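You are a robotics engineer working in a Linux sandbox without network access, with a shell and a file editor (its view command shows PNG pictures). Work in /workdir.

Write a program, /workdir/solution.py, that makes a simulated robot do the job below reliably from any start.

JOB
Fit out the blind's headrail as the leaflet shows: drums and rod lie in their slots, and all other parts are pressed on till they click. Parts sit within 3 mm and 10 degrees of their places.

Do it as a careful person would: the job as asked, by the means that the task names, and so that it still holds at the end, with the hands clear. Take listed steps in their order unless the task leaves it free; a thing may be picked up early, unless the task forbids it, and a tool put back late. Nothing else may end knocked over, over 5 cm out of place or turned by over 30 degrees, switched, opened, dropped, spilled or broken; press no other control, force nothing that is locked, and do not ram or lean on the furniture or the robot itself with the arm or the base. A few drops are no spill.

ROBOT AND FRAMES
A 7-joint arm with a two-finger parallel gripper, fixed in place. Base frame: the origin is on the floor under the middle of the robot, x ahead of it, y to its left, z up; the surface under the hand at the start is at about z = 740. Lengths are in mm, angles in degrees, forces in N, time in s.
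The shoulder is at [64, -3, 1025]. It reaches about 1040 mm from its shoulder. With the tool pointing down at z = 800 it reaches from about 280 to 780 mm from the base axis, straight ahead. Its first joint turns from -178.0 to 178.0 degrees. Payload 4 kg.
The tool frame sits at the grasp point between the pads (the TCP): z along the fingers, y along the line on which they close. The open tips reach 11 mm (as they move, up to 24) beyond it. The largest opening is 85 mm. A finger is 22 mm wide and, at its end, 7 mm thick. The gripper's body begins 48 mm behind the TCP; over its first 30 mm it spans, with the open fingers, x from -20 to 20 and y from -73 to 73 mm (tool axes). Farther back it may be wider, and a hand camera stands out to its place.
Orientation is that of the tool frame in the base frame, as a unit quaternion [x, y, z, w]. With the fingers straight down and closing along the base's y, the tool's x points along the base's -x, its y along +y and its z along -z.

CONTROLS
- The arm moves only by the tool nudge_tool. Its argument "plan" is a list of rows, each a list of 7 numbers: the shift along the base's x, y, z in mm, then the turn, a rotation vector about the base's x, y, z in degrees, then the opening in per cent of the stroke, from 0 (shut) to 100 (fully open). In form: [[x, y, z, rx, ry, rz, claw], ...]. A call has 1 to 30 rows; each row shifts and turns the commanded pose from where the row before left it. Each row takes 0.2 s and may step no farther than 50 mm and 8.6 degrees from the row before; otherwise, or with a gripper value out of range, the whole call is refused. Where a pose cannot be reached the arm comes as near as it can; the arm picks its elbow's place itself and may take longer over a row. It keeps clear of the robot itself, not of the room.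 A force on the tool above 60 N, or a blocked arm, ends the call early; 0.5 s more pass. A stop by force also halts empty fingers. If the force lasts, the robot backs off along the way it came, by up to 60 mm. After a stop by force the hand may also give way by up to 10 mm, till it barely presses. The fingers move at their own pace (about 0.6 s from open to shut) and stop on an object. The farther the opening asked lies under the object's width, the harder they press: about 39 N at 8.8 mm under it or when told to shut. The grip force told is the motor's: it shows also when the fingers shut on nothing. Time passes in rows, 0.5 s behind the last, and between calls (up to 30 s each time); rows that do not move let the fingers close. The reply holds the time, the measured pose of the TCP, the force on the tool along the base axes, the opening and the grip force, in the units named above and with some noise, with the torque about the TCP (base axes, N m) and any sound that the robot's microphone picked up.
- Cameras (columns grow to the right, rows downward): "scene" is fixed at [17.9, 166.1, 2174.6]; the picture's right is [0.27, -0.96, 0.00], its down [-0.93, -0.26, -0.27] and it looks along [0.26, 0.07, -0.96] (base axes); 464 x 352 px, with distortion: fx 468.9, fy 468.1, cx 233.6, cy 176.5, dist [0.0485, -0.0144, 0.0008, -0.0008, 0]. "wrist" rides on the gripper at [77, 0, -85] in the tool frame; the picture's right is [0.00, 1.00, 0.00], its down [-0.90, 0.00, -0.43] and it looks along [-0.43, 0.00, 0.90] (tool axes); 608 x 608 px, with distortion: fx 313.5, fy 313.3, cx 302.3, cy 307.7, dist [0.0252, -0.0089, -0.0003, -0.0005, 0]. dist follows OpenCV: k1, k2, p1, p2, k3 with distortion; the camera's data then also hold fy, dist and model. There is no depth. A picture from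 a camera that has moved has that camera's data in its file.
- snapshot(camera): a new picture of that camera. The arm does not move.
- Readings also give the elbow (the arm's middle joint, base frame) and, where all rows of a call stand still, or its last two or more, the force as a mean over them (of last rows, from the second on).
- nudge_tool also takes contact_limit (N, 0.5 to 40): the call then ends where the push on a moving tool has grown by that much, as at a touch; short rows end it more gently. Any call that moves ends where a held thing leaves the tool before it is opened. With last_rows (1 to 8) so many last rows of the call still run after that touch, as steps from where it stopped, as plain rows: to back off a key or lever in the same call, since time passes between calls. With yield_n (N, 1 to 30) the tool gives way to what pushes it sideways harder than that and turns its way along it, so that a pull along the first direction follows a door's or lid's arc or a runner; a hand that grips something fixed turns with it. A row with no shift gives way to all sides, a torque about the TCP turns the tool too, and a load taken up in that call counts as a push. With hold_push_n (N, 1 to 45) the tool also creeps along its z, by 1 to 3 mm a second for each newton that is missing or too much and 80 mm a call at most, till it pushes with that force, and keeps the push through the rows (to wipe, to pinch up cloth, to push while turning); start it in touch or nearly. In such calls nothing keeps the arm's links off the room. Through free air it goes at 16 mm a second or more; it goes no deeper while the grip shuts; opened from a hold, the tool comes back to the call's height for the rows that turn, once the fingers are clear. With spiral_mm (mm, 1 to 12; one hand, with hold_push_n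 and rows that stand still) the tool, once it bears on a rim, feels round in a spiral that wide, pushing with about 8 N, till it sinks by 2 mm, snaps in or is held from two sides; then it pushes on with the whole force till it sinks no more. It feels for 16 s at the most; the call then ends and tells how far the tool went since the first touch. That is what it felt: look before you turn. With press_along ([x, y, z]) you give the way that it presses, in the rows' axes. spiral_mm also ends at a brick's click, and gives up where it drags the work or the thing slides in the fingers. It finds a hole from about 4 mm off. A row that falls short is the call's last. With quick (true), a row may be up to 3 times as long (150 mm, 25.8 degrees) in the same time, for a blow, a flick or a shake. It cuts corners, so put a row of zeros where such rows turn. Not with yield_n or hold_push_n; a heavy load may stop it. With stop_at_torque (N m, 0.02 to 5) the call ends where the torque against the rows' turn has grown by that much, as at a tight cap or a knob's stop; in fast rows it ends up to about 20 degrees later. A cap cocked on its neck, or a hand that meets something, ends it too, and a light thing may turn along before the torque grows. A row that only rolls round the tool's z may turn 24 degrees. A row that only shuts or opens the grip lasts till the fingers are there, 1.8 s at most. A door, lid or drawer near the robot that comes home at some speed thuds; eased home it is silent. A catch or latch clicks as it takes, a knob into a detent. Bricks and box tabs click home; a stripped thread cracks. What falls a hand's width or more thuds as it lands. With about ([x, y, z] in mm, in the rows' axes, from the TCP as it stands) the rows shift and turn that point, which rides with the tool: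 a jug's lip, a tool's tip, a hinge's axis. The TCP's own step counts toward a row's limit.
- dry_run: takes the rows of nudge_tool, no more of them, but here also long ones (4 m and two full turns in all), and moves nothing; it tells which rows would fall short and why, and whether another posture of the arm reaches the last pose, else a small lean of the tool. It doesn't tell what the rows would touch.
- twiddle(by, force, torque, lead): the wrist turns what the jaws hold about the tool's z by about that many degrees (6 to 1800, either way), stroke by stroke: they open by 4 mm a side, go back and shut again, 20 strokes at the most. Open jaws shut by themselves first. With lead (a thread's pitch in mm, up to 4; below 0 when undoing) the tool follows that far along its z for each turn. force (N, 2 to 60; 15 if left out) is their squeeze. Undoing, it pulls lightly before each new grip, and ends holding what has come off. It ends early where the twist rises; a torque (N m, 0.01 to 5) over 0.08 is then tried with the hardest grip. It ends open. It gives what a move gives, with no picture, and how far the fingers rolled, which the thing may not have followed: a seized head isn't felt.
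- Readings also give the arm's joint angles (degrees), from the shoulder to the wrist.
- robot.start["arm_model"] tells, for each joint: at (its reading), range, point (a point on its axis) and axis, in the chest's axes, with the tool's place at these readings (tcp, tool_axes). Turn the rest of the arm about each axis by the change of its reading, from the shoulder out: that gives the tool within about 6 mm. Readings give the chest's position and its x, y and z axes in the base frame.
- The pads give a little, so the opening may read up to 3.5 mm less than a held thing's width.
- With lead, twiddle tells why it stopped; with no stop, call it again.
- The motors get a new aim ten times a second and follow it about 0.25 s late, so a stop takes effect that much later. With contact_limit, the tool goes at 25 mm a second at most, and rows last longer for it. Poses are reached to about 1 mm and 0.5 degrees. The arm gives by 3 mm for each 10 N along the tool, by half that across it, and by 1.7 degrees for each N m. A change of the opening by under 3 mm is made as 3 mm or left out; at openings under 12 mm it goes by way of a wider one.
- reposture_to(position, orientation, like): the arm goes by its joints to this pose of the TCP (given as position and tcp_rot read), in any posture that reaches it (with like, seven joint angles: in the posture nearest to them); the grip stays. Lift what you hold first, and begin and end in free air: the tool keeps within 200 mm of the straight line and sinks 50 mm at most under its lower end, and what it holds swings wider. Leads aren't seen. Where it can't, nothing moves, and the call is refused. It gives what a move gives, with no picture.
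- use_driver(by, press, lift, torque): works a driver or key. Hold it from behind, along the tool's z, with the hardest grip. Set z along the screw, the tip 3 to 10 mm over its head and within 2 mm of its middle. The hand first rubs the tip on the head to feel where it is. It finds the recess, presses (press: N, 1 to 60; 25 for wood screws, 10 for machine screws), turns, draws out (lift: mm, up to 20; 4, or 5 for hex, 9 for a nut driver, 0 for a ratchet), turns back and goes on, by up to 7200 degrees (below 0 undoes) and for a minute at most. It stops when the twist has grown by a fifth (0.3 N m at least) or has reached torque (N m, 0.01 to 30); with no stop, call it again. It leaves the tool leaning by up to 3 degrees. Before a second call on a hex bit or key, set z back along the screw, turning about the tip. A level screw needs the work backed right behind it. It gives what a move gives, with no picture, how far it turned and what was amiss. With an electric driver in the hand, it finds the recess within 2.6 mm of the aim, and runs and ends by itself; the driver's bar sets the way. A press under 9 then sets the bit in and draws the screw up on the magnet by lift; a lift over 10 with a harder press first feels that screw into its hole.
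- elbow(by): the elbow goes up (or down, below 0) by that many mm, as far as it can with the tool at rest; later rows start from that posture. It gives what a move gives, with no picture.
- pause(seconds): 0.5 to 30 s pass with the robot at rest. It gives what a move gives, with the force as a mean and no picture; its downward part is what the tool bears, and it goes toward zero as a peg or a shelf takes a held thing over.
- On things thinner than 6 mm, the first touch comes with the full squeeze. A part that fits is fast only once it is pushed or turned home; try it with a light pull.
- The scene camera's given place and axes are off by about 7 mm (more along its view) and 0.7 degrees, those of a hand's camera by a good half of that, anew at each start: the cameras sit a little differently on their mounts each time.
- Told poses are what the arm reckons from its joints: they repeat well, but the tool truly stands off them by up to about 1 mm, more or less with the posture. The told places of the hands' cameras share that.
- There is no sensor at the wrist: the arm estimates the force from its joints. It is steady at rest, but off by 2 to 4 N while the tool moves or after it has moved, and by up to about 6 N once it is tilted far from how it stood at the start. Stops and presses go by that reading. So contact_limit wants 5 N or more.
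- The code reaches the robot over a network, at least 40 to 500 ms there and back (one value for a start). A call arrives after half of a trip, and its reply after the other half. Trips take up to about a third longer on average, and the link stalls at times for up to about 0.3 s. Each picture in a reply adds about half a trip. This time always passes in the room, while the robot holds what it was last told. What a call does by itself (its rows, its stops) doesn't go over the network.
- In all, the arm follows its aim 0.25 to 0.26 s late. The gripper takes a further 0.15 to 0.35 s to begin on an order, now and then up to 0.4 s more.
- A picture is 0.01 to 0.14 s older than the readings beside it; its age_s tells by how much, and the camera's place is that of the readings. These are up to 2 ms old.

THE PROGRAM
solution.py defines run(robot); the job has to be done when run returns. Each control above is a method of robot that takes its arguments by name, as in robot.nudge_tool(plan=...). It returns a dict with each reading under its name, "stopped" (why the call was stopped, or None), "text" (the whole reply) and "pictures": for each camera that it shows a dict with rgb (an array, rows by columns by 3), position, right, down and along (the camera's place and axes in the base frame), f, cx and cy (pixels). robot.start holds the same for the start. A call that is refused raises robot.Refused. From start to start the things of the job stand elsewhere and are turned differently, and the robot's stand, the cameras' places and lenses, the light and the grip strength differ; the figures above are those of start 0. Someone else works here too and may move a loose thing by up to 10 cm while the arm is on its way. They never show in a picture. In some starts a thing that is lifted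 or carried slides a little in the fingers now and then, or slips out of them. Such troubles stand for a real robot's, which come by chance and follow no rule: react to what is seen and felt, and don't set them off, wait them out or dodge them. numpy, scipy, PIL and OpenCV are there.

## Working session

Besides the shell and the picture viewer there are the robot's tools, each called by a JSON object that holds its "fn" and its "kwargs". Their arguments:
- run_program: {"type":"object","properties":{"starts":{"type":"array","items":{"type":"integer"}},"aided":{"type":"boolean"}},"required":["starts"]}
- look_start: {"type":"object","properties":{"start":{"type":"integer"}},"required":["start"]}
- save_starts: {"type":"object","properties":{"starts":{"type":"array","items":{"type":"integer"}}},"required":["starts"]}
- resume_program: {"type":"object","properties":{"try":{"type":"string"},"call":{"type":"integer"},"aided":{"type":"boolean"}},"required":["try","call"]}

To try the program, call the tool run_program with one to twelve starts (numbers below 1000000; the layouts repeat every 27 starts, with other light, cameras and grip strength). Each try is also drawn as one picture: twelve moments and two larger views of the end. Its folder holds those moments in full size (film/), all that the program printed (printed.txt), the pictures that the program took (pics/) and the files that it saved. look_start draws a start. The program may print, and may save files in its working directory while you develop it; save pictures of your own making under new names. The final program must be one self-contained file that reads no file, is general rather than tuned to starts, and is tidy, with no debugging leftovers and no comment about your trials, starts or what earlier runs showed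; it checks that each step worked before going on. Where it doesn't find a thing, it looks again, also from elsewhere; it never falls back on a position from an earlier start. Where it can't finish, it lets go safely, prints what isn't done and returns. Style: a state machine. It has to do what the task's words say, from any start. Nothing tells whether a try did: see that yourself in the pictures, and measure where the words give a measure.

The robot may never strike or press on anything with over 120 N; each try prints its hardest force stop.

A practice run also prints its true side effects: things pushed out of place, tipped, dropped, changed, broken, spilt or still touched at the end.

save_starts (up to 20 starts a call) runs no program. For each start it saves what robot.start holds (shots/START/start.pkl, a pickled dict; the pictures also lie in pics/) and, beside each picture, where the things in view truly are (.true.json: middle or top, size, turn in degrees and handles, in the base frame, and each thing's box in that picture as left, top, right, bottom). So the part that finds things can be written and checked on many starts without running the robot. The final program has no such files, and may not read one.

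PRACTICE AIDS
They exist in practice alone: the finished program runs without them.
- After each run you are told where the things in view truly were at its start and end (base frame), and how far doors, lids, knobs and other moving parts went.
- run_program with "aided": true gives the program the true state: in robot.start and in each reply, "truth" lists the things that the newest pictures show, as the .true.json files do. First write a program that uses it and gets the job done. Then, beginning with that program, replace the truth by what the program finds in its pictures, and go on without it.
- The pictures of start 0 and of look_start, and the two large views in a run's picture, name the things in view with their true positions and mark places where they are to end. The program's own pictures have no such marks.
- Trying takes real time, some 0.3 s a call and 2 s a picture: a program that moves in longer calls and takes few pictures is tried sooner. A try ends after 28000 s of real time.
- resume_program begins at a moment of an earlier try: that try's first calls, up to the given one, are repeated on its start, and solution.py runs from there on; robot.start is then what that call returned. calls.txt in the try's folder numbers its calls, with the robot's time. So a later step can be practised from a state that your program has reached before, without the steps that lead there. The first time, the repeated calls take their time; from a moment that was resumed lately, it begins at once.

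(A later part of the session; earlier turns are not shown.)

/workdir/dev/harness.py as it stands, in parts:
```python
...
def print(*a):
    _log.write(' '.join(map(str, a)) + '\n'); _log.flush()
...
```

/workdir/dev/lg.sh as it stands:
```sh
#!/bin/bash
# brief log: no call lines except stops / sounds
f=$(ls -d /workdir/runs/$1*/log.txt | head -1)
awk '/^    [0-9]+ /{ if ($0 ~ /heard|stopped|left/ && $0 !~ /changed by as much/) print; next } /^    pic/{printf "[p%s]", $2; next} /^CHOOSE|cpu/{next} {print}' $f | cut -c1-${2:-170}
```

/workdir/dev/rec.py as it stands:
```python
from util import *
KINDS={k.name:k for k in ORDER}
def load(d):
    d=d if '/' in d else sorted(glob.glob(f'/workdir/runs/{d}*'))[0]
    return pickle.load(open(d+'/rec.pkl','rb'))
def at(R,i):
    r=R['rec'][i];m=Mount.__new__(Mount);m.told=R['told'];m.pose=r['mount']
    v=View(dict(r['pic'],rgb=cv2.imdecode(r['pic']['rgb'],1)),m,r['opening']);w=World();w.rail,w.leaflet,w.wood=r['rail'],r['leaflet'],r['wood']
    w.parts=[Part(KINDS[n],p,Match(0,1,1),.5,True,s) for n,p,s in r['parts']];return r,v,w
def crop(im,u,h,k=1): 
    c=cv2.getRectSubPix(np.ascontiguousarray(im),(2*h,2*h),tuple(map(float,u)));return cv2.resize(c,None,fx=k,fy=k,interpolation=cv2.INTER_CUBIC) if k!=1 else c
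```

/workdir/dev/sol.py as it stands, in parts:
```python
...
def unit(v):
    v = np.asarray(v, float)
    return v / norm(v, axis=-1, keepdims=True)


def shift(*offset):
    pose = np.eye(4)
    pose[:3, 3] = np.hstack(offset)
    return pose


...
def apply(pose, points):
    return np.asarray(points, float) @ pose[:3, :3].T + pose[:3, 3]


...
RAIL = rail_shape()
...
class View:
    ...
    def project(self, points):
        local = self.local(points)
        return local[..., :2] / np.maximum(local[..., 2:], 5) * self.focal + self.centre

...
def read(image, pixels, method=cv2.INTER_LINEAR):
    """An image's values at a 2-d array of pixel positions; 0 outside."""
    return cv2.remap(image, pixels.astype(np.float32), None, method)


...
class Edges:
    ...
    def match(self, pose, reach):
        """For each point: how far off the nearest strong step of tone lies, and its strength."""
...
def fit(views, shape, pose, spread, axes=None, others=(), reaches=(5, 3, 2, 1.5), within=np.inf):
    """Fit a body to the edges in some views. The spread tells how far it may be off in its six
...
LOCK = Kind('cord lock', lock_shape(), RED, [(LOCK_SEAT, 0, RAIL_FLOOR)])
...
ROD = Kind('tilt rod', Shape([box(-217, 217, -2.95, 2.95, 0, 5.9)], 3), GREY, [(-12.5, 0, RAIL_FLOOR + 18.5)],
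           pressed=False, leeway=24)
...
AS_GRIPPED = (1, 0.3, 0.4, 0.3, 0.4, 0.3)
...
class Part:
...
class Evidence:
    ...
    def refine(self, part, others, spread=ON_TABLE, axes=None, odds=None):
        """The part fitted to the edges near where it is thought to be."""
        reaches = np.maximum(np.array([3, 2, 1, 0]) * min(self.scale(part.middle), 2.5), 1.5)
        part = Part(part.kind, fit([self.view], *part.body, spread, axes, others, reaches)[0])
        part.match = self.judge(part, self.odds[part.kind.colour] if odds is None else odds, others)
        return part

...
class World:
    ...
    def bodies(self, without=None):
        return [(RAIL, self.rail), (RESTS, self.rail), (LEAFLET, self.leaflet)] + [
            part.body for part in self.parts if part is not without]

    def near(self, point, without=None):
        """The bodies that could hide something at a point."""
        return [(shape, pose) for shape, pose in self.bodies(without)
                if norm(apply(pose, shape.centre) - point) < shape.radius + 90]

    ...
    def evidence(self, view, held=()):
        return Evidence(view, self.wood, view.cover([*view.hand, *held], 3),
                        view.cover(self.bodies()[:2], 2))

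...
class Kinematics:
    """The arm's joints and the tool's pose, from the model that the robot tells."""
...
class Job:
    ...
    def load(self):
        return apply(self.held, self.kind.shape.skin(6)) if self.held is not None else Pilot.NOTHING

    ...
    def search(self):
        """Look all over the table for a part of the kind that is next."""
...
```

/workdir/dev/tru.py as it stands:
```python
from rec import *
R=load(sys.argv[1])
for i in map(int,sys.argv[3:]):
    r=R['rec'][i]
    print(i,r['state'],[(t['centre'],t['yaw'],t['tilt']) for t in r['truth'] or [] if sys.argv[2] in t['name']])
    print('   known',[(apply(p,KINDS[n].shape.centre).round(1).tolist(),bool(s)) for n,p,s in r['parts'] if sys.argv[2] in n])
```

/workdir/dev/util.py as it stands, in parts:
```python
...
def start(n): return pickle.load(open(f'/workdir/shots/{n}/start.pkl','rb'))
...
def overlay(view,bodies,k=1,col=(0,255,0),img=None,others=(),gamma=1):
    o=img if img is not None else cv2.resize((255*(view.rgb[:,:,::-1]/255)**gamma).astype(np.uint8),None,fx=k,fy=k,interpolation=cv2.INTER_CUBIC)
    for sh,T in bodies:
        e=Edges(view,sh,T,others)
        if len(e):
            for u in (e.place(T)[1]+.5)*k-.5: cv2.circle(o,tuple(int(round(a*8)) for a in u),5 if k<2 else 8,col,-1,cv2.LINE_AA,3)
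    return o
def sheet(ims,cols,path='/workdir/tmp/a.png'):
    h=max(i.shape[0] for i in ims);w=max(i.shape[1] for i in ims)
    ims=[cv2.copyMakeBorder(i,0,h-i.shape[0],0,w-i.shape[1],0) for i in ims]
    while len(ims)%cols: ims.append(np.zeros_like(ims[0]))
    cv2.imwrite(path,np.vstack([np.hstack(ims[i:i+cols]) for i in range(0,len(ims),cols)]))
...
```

View /workdir/runs/018_start3/film.png

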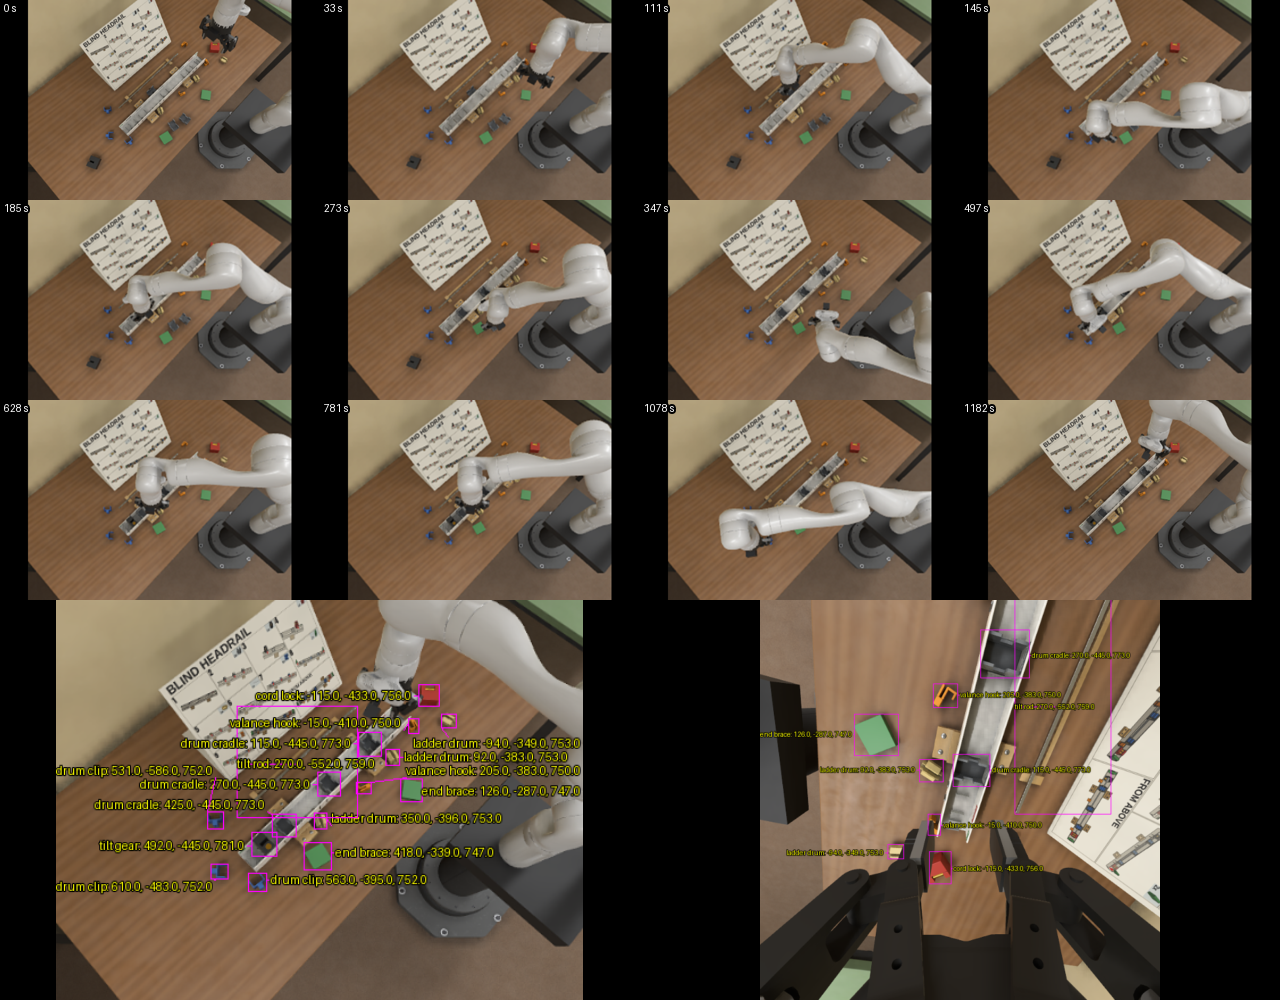

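```bash
cd /workdir/dev && python3 tru.py 018_start3 brace $(seq 20 34) | grep -v known | cut -c1-150; bash lg.sh 018_start3 130 | sed -n 36,70p; python3 - <<'E'
from util import *
for d in sorted(glob.glob('/workdir/shots/*'),key=lambda d:int(d.split('/')[-1])):
    n=int(d.split('/')[-1]);s=start(n);T=json.load(open(glob.glob(d+'/pics/*scene.true.json')[0]))
    T=T if isinstance(T,list) else T['things']
    P=np.array([t['centre'] for t in T]);S=P-[64,-3,0];h=np.degrees(np.arctan2(S[:,1],S[:,0]));r=norm(S[:,:2],axis=1)
    print(n,np.round(s['pictures']['scene']['position']),'head %.0f %.0f'%(h.min(),h.max()),'r %.0f %.0f'%(r.min(),r.max()), np.round(Kinematics(s).shoulder), 'j1 %.0f'%s['joint angles'][0])
E
```

```text
20 verify [([428.0, -282.0, 747.0], -104.0, 90), ([126.0, -287.0, 747.0], -56.0, 90)]
21 examine [([428.0, -282.0, 747.0], -104.0, 90), ([126.0, -287.0, 747.0], -56.0, 90)]
22 approach [([428.0, -282.0, 747.0], -104.0, 90), ([126.0, -287.0, 747.0], -56.0, 90)]
23 carry [([418.0, -339.0, 747.0], -102.0, 90), ([126.0, -287.0, 747.0], -56.0, 90)]
24 line_up [([418.0, -339.0, 747.0], -102.0, 90), ([126.0, -287.0, 747.0], -56.0, 90)]
25 verify [([418.0, -339.0, 747.0], -102.0, 90), ([126.0, -287.0, 747.0], -56.0, 90)]
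26 examine [([418.0, -339.0, 747.0], -102.0, 90), ([126.0, -287.0, 747.0], -56.0, 90)]
27 approach [([418.0, -339.0, 747.0], -102.0, 90), ([126.0, -287.0, 747.0], -56.0, 90)]
28 carry [([418.0, -339.0, 747.0], -102.0, 90), ([126.0, -287.0, 747.0], -56.0, 90)]
29 set_down [([418.0, -339.0, 747.0], -102.0, 90), ([126.0, -287.0, 747.0], -56.0, 90)]
30 examine [([418.0, -339.0, 747.0], -102.0, 90), ([126.0, -287.0, 747.0], -56.0, 90)]
31 approach [([418.0, -339.0, 747.0], -102.0, 90), ([126.0, -287.0, 747.0], -56.0, 90)]
32 carry [([418.0, -339.0, 747.0], -102.0, 90), ([126.0, -287.0, 747.0], -56.0, 90)]
33 set_down [([418.0, -339.0, 747.0], -102.0, 90), ([126.0, -287.0, 747.0], -56.0, 90)]
34 examine [([418.0, -339.0, 747.0], -102.0, 90), ([126.0, -287.0, 747.0], -56.0, 90)]
[p20]  rail [0.5 -0.3 -0.1 0.0 -0.0 0.0]
  verify [ 0.6  0.   0.7  0.  -0.1 -0.2] off 1.0 support 0.72 287 clicks 1
EXAMINE t=256 drum cradle (155, 0, 18)
[p21]APPROACH t=259 drum cradle (155, 0, 18)
[p22]  plan seat axis [1.0 0.0 0.0] lean 0>0 tip [0.0 0.0 10.7] w34.0 slack 16 flat edges 0.78 path 8
GRASP t=270 drum cradle (155, 0, 18)
CARRY t=282 drum cradle (155, 0, 18)
[p23]  track [-0.4 0.1 -0.2 -0.3 -0.1 0.2] edges 0.75 colour 0.69
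LINE_UP t=285 drum cradle (155, 0, 18)
[p24]  track [-0.0 -0.0 -0.1 -0.1 -0.1 -0.0] edges 0.76 colour 0.71
  rail [-0.0 -0.6 -0.1 0.0 -0.0 0.1]
INSERT t=295 drum cradle (155, 0, 18)
    121 [0.0 0.0 -2.0 0.0 0.0 0.0] c0 -> [114.6 -445.1 791.7] F[-0.2 4.6 18.5] o33.9  heard: snap
VERIFY t=315 drum cradle (155, 0, 18)
[p25]  rail [0.0 -0.6 -0.4 0.0 -0.0 0.0]
  verify [ 0.2 -0.4  1.  -0.7  0.  -0.3] off 1.4 support 0.71 290 clicks 1
EXAMINE t=315 tilt gear (-222, 0, 18)
[p26]APPROACH t=320 tilt gear (-222, 0, 18)
[p27]  plan table axis [0.0 1.0 0.0] lean 30>30 tip [-7.9 0.0 29.1] w49.0 slack 16 flat edges 0.82 path 11
GRASP t=330 tilt gear (-222, 0, 18)
CARRY t=342 tilt gear (-222, 0, 18)
[p28]  track [0.5 0.2 0.5 0.2 0.2 -0.0] edges 0.83 colour 0.84
SET_DOWN t=347 tilt gear (-222, 0, 18)
[p29]EXAMINE t=364 tilt gear (-222, 0, 18)
[p30]APPROACH t=374 tilt gear (-222, 0, 18)
[p31]  plan table axis [0.0 1.0 0.0] lean 25>65 tip [-9.0 0.0 16.0] w49.0 slack 16 flat edges 0.75 path 10
GRASP t=391 tilt gear (-222, 0, 18)
CARRY t=408 tilt gear (-222, 0, 18)
[p32]  track [-0.7 0.1 0.5 0.2 0.4 -0.1] edges 0.81 colour 0.23
SET_DOWN t=413 tilt gear (-222, 0, 18)
[p33]EXAMINE t=430 tilt gear (-222, 0, 18)
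[p34]APPROACH t=444 tilt gear (-222, 0, 18)
[p35]  plan seat axis [-1.0 -0.0 0.0] lean 0>0 tip [0.0 -0.0 11.6] w29.9 slack 16 flat edges 0.77 path 13
GRASP t=453 tilt gear (-222, 0, 18)
CARRY t=465 tilt gear (-222, 0, 18)
0 [  18.  166. 2175.] head 2 82 r 340 741 [  64.   -3. 1025.] j1 53
1 [  77.  199. 1862.] head -2 76 r 341 869 [  57.   -4. 1025.] j1 -35
2 [ 150.  710. 1490.] head -56 43 r 229 693 [  59.   -5. 1025.] j1 -14
3 [ 574. -183. 1831.] head -115 -33 r 291 807 [  54.   -0. 1025.] j1 -86
4 [ 223.  -79. 1844.] head -52 38 r 250 767 [  62.   -5. 1025.] j1 26
5 [ 236.  156. 1904.] head -26 59 r 297 874 [  60.   -5. 1025.] j1 2
6 [ 235.  -27. 2182.] head -4 98 r 350 746 [  65.   -1. 1025.] j1 74
7 [ 283.  -52. 1840.] head -39 36 r 418 794 [  56.   -3. 1025.] j1 -55
8 [ 147.  111. 1902.] head -2 95 r 286 810 [  60.   -5. 1025.] j1 0
9 [-357.  438. 1473.] head 6 84 r 343 831 [  58.   -5. 1025.] j1 -25
10 [ 154.   50. 2148.] head -5 83 r 320 719 [  63.   -5. 1025.] j1 34
11 [ 421.   31. 1817.] head -29 49 r 373 791 [  60.   -5. 1025.] j1 2
12 [ 478.  -27. 1816.] head -7 61 r 382 827 [  57.   -5. 1025.] j1 -28
13 [ 452.   58. 1793.] head 6 82 r 375 774 [  65.   -0. 1025.] j1 86
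14 [  90.  296. 1842.] head 9 82 r 380 852 [  60.   -5. 1025.] j1 -3
15 [ 301.   83. 1838.] head -6 83 r 318 746 [  63.   -4. 1025.] j1 32
16 [  64.  -97. 2121.] head -89 -24 r 383 773 [  55.   -1. 1025.] j1 -77
17 [ 231.  260. 1810.] head 7 86 r 412 833 [  60.   -5. 1025.] j1 -2
18 [ 242.  -38. 1827.] head -98 -7 r 326 741 [  55.   -2. 1025.] j1 -68
19 [ -11.  374. 1788.] head 2 91 r 367 776 [  62.   -5. 1025.] j1 29
20 [ -84.  455. 1877.] head 13 87 r 313 822 [  58.   -5. 1025.] j1 -19
21 [ 325.   47. 1842.] head -38 41 r 375 766 [  56.   -4. 1025.] j1 -46
22 [ 116.   73. 2236.] head -2 88 r 374 821 [  64.   -3. 1025.] j1 61
23 [ 287. -109. 1867.] head -56 41 r 238 699 [  62.   -5. 1025.] j1 28
24 [ 295.   54. 1834.] head 10 89 r 302 852 [  66.    0. 1025.] j1 92
25 [  14.   62. 1882.] head -55 37 r 236 806 [  58.   -5. 1025.] j1 -18
26 [ 159.  194. 1803.] head -46 38 r 265 719 [  56.   -4. 1025.] j1 -48
27 [ 298. -208. 2130.] head 2 82 r 340 741 [  60.   -5. 1025.] j1 -1
28 [ 399. -183. 2223.] head -2 76 r 341 869 [  64.   -4. 1025.] j1 46
31 [ 391. -725. 1584.] head -52 38 r 250 767 [  64.    3. 1025.] j1 127
```

```bash
cd /workdir/dev && cat > t28.py <<'E'
from rec import *
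import re
for d in sorted(glob.glob('/workdir/runs/'+sys.argv[1]+'*'))[int(sys.argv[2])::2]:
    if not os.path.exists(d+'/rec.pkl'): continue
    R=load(d);L=open(d+'/log.txt').read().split('\n');pic=-1
    for k,l in enumerate(L):
        if l.startswith('    pic'): pic=int(l.split()[1])
        if l.startswith('INSERT'):
            j=k+1
            while not re.match('[A-Z]',L[j]): j+=1
            if L[j].startswith('RECOVER'): continue
            r,v,w=at(R,pic);kind=KINDS[r['kind']]
            if kind is ROD: continue
            ev=w.evidence(v);seen=ev.refine(Part(kind,v.tool@r['held']),w.near(v.eye),AS_GRIPPED,v.tool)
            rail=fit([v],RAIL,w.rail,(1,1,.5,.05,.05,.1),w.rail,[*w.bodies()[3:],seen.body],(4,3,2,1.5),260)[0]
            C=[x for x in L[k+1:j] if '->' in x and ' c0 ' in x]
            P=np.array(re.search(r'-> \[(.*?)\]',C[-1])[1].split(),float)
            rel=inv(rail)@shift(P-v.tool[:3,3])@seen.pose
            e=rel[:3,3]-r['seat'];T=inv(rail)@v.tool
            fw=unit(T[:3,0]*[1,1,0])
            print(kind.name.ljust(13),os.path.basename(d),'rail',e.round(1),'tool x %.1f y %.1f'%(e@fw,e@np.cross(-Z,fw)),'fw',fw[:2].round(),'lean %.0f'%np.degrees(np.arcsin(T[:3,2]@fw)))
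E
export OMP_NUM_THREADS=1; (python3 t28.py '01[68]' 0 > ../tmp/o0.txt & python3 t28.py '01[68]' 1 > ../tmp/o1.txt; wait); sort ../tmp/o[01].txt
```

```text
cord lock     016_start0 rail [ 0.8 -0.7  0.3] tool x -0.7 y 0.8 fw [0. 1.] lean -0
cord lock     018_start1 rail [ 0.4  1.6 -0.1] tool x -1.6 y -0.4 fw [-0. -1.] lean 0
cord lock     018_start2 rail [ 1.  -0.8 -0.1] tool x -0.8 y 1.0 fw [0. 1.] lean 0
cord lock     018_start6 rail [ 0.2 -0.9 -0.3] tool x -0.9 y 0.2 fw [-0.  1.] lean -0
drum clip     016_start0 rail [-0.1  0.5  0.5] tool x -0.1 y -0.4 fw [ 1. -0.] lean -4
drum clip     016_start0 rail [-0.4  0.5  0.1] tool x 0.4 y 0.5 fw [-1.  0.] lean -3
drum clip     016_start0 rail [-1.   0.5  0.1] tool x 1.0 y 0.5 fw [-1.  0.] lean -3
drum clip     018_start2 rail [ 0.3  0.8 -0.1] tool x -0.3 y 0.8 fw [-1.  0.] lean -2
drum clip     018_start2 rail [-0.6  0.2 -0.6] tool x 0.6 y 0.2 fw [-1.  0.] lean -2
drum clip     018_start2 rail [0.2 0.1 0.3] tool x -0.2 y 0.1 fw [-1. -0.] lean -3
drum cradle   016_start0 rail [-0.2  0.2  1.3] tool x 0.2 y -0.2 fw [0. 1.] lean -0
drum cradle   016_start0 rail [0.1 0.2 1.4] tool x 0.2 y 0.1 fw [-0.  1.] lean -0
drum cradle   016_start0 rail [0.4 0.  1. ] tool x 0.0 y 0.4 fw [0. 1.] lean -0
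drum cradle   018_start1 rail [-0.3  0.   0.4] tool x 0.0 y -0.3 fw [0. 1.] lean 0
drum cradle   018_start1 rail [-0.5 -0.1  1. ] tool x -0.1 y -0.5 fw [0. 1.] lean -0
drum cradle   018_start1 rail [-0.6 -0.2  0.9] tool x -0.2 y -0.6 fw [-0.  1.] lean 0
drum cradle   018_start2 rail [-0.1 -0.2  0.6] tool x -0.2 y -0.1 fw [0. 1.] lean -0
drum cradle   018_start2 rail [-0.2  0.1  1.6] tool x 0.1 y -0.2 fw [-0.  1.] lean 1
drum cradle   018_start2 rail [0.1 0.7 1.2] tool x 0.7 y 0.1 fw [0. 1.] lean -9
drum cradle   018_start3 rail [-0.2 -0.1  1. ] tool x -0.1 y -0.2 fw [-0.  1.] lean 0
drum cradle   018_start3 rail [-0.5  0.1  0.8] tool x 0.1 y -0.5 fw [0. 1.] lean 0
drum cradle   018_start3 rail [-0.5 -0.1  1. ] tool x -0.1 y -0.5 fw [-0.  1.] lean -0
drum cradle   018_start6 rail [-0.4  0.1  1.1] tool x 0.1 y -0.4 fw [-0.  1.] lean -10
drum cradle   018_start6 rail [-0.7 -0.4 -0. ] tool x -0.4 y -0.7 fw [0. 1.] lean -0
drum cradle   018_start6 rail [-0.9  0.   0.7] tool x 0.0 y -0.9 fw [-0.  1.] lean 0
end brace     016_start0 rail [-0.4 -0.4  0.5] tool x -0.4 y -0.4 fw [-0.  1.] lean -0
end brace     018_start2 rail [-0.6  0.1  1.1] tool x 0.1 y -0.6 fw [-0.  1.] lean 0
end brace     018_start2 rail [0.5 0.2 0.4] tool x -0.2 y -0.5 fw [ 0. -1.] lean 1
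ladder drum   016_start0 rail [-0.1  0.3  0.2] tool x 0.3 y -0.1 fw [0. 1.] lean 0
ladder drum   016_start0 rail [-0.1 -0.7 -1.7] tool x -0.7 y -0.1 fw [0. 1.] lean -2
ladder drum   016_start0 rail [0.3 0.3 0.5] tool x 0.3 y 0.3 fw [0. 1.] lean -1
ladder drum   018_start1 rail [-0.1  0.1  1. ] tool x 0.1 y -0.1 fw [-0.  1.] lean 5
ladder drum   018_start1 rail [0.2 0.2 1.6] tool x 0.2 y 0.2 fw [0. 1.] lean 4
ladder drum   018_start1 rail [0.2 0.4 1.6] tool x -0.4 y -0.2 fw [-0. -1.] lean -0
ladder drum   018_start2 rail [ 0.9 -0.1  1.9] tool x -0.1 y 0.9 fw [-0.  1.] lean 5
ladder drum   018_start2 rail [-0.   1.5  2.1] tool x 1.5 y -0.0 fw [-0.  1.] lean -30
ladder drum   018_start2 rail [0.6 0.5 0.9] tool x 0.5 y 0.6 fw [-0.  1.] lean 10
ladder drum   018_start6 rail [-0.2  0.6  2.5] tool x 0.6 y -0.2 fw [0. 1.] lean 5
ladder drum   018_start6 rail [-0.3  0.4  0.8] tool x 0.4 y -0.3 fw [-0.  1.] lean -0
ladder drum   018_start6 rail [-0.4  0.8  2.4] tool x 0.8 y -0.4 fw [0. 1.] lean 4
tilt gear     016_start0 rail [-0.1 -0.7  0.4] tool x -0.7 y -0.1 fw [0. 1.] lean -0
tilt gear     018_start1 rail [-0.5 -0.7 -0.1] tool x -0.7 y -0.5 fw [-0.  1.] lean -0
tilt gear     018_start2 rail [-0.2 -0.3  0. ] tool x -0.3 y -0.2 fw [-0.  1.] lean 0
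tilt gear     018_start3 rail [-0.1  0.5  0.7] tool x -0.5 y 0.1 fw [-0. -1.] lean -0
tilt gear     018_start6 rail [-0.4 -0.6 -0.4] tool x -0.6 y -0.4 fw [0. 1.] lean 0
valance hook  018_start2 rail [ 0.3  0.2 -0.3] tool x -0.3 y 0.2 fw [-1. -0.] lean 1
valance hook  018_start2 rail [ 0.4  0.2 -0.1] tool x -0.4 y 0.2 fw [-1.  0.] lean -0
valance hook  018_start2 rail [-0.2  0.5  0.1] tool x -0.2 y -0.5 fw [1. 0.] lean 1
```

```bash
cd /workdir/dev && python3 - <<'E'
from rec import *
ims=[]
for run,i in (('018_start2',48),('018_start1',51)):
    R=load(run);r,v,w=at(R,i);T=v.tool@r['held']
    im=overlay(v,[(LOCK.shape,T)],4,others=[]);im=overlay(v,[(RAIL,w.rail)],4,(255,0,255),img=im,others=[(LOCK.shape,T)])
    u=v.project(apply(T,LOCK.shape.centre))*4
    ims.append(crop(im,u,420))
sheet(ims,2)
E
```

```text
(no output)
```

View /workdir/tmp/a.png

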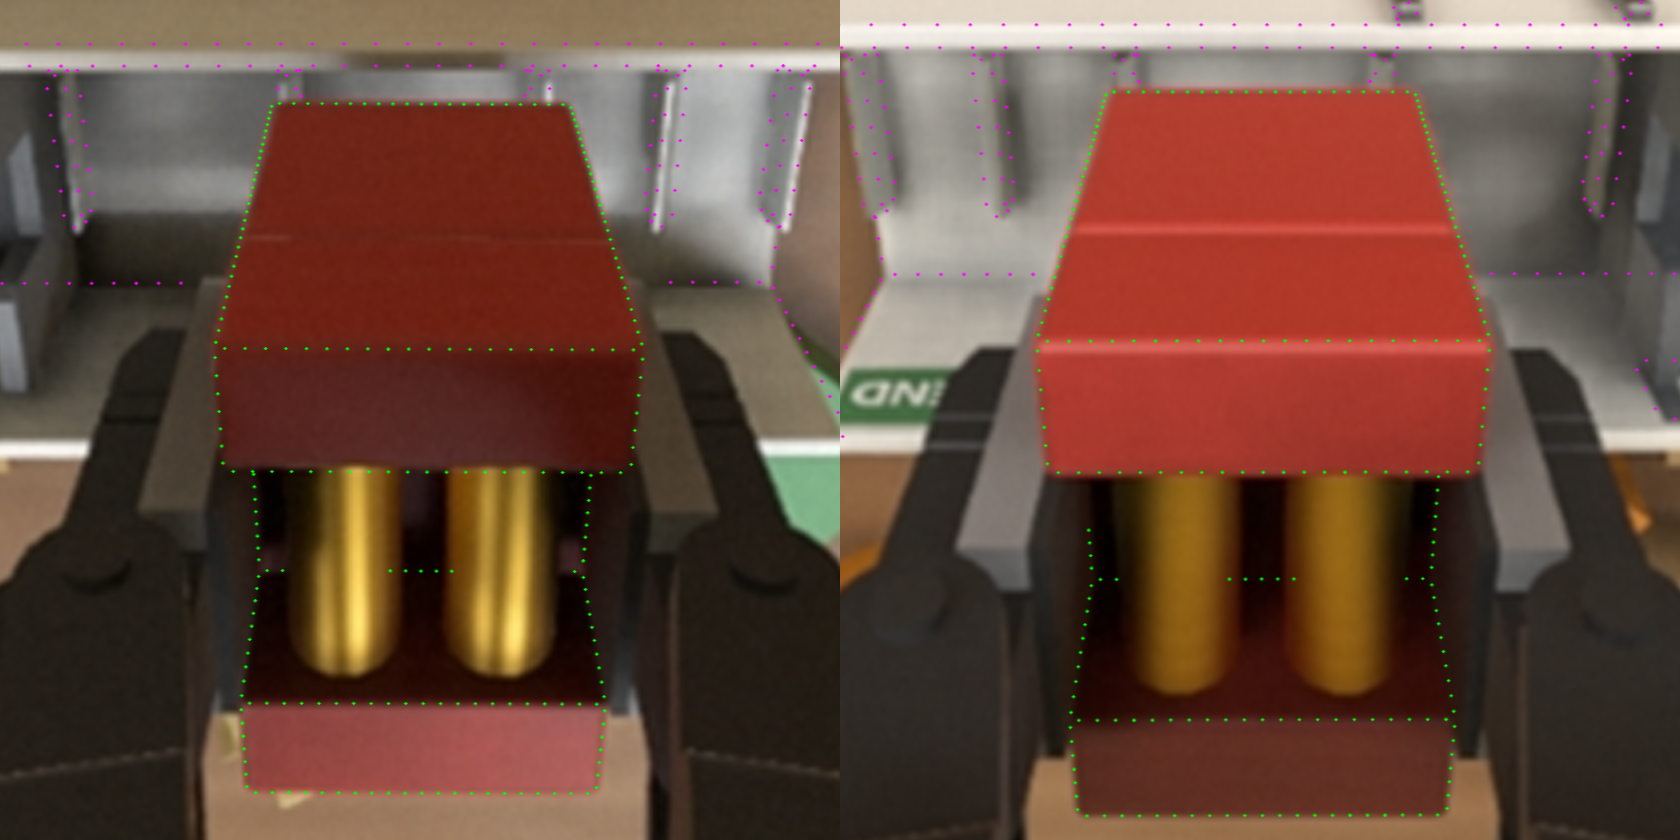

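```bash
cd /workdir && python3 - <<'E'
import re,glob,collections
D=collections.defaultdict(list)
for f in glob.glob('runs/01[678]*/log.txt'):
    k=None
    for l in open(f):
        m=re.match(r'[A-Z_]+ t=\d+ ([a-z ]+) \(',l)
        if m:k=m[1]
        m=re.match(r'  track \[(.*)\] edges (\S+) colour (\S+)',l)
        if m:D[k].append((float(m[2]),float(m[3]),m[1],f[5:15]))
for k,v in D.items():
    print(k,len(v),sorted(x[:2] for x in v)[:4]); print('    big',[x for x in v if max(abs(float(a)) for a in x[2].split())>2])
E
```

```text
drum cradle 56 [(0.61, 0.7), (0.63, 0.7), (0.63, 0.75), (0.64, 0.83)]
    big []
tilt gear 21 [(0.65, 0.69), (0.67, 0.69), (0.69, 0.66), (0.69, 0.67)]
    big []
cord lock 43 [(0.6, 0.52), (0.62, 0.51), (0.62, 0.51), (0.62, 0.52)]
    big [(0.83, 0.56, '24.0 -0.1 -22.7 0.1 88.7 -0.1', '017_start1'), (0.67, 0.59, '-0.6 -0.0 1.3 -0.1 2.4 0.1', '016_start0'), (0.79, 0.87, '-2.6 0.1 -0.3 0.0 0.1 -0.3', '018_start1')]
ladder drum 41 [(0.35, 0.72), (0.42, 0.86), (0.43, 0.86), (0.43, 0.87)]
    big [(0.51, 0.84, '-0.9 -0.2 -0.3 0.0 -4.4 0.1', '018_start2'), (0.55, 0.91, '-0.5 -0.1 -1.0 -0.0 -4.1 0.1', '018_start6'), (0.52, 0.84, '-0.6 0.2 -1.2 0.0 -5.1 -0.2', '018_start6'), (0.62, 0.86, '9.9 -0.1 -4.3 -0.1 46.9 0.1', '016_start0'), (0.55, 0.87, '-10.3 -0.0 4.7 0.0 -46.4 0.2', '016_start0'), (0.52, 0.45, '10.9 0.6 6.8 0.0 49.1 0.1', '016_start0'), (0.35, 0.72, '0.3 -0.2 -7.6 -0.0 10.8 -0.1', '016_start0'), (0.68, 0.87, '-1.0 -0.1 2.1 -0.1 2.4 -0.1', '016_start0'), (0.5, 0.87, '-1.3 0.0 -0.5 0.0 -5.6 -0.0', '016_start0'), (0.64, 0.87, '1.3 0.1 0.3 -0.0 5.1 -0.0', '016_start0'), (0.84, 0.87, '-0.9 -0.1 19.3 0.0 90.6 0.1', '016_start0'), (0.44, 0.84, '-2.5 -0.0 1.2 -0.0 -3.7 -0.0', '016_start0'), (0.46, 0.83, '-1.3 -0.2 2.9 0.1 1.6 -0.1', '016_start0'),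 (0.52, 0.86, '-0.6 -0.1 -1.1 0.1 -4.2 0.1', '018_start1'), (0.54, 0.84, '-0.5 -0.2 -1.3 -0.1 -4.9 0.5', '018_start1')]
tilt rod 9 [(0.69, -0.13), (0.73, -0.16), (0.74, 0.02), (0.75, -0.08)]
    big [(0.75, -0.08, '0.1 0.0 -2.4 0.0 1.9 0.1', '018_start6')]
drum clip 20 [(0.78, 0.65), (0.78, 0.68), (0.79, 0.65), (0.79, 0.68)]
    big [(0.81, 0.69, '0.3 -0.2 1.6 0.3 3.0 -0.2', '018_start2'), (0.81, 0.66, '0.8 -0.2 0.4 0.0 2.5 0.1', '018_start2'), (0.82, 0.65, '0.7 -0.1 0.6 -0.0 2.8 0.2', '018_start2'), (0.83, 0.67, '1.0 -0.0 0.3 0.0 3.2 -0.0', '016_start0'), (0.86, 0.66, '0.6 0.1 0.6 -0.1 2.9 -0.1', '016_start0'), (0.88, 0.67, '0.7 -0.3 0.5 0.1 2.6 0.0', '016_start0')]
end brace 33 [(0.58, 0.67), (0.6, 0.68), (0.61, 0.67), (0.61, 0.67)]
    big [(0.64, 0.73, '10.7 0.3 -9.0 -0.5 24.0 -0.1', '016_start0')]
valance hook 15 [(0.68, -0.09), (0.72, 0.67), (0.73, 0.35), (0.73, 0.43)]
    big [(0.68, -0.09, '-2.2 -0.0 2.8 0.0 -0.1 0.1', '018_start2')]
```

```bash
cd /workdir; wc -l src/*.py; ls dev runs | head -120
```

```text
    96 src/00_head.py
   238 src/10_shapes.py
   221 src/20_view.py
   104 src/30_scene.py
   305 src/40_parts.py
    43 src/45_heights.py
   112 src/47_world.py
   181 src/50_arm.py
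   100 src/55_pilot.py
   295 src/60_planner.py
   383 src/70_job.py
  2078 total
dev:
build.py
collect.py
drift.py
fit0.py
fit1.py
fit2.py
fit3.py
fit4.py
harness.py
lab.py
lab2.py
lg.sh
rec.py
settle.py
show.py
sol.py
t1.py
t10.py
t11.py
t12.py
t13.py
t14.py
t15.py
t16.py
t17.py
t18.py
t19.py
t2.py
t20.py
t21.py
t22.py
t23.py
t24.py
t25.py
t26.py
t27.py
t28.py
t3.py
t4.py
t5.py
t6.py
t7.py
t8.py
t9.py
tr.sh
tru.py
util.py

runs:
002_start1
004_start4
005_start4
006_start4
007_start0
007_start1
008_start10
008_start13
008_start16
008_start19
008_start2
008_start20
008_start23
008_start25
008_start5
008_start7
009_start0
010_start0
011_start0
012_start0
013_start0
014_start0
015_start0
016_start0
017_start1
017_start2
017_start3
018_start1
018_start2
018_start3
018_start6
```

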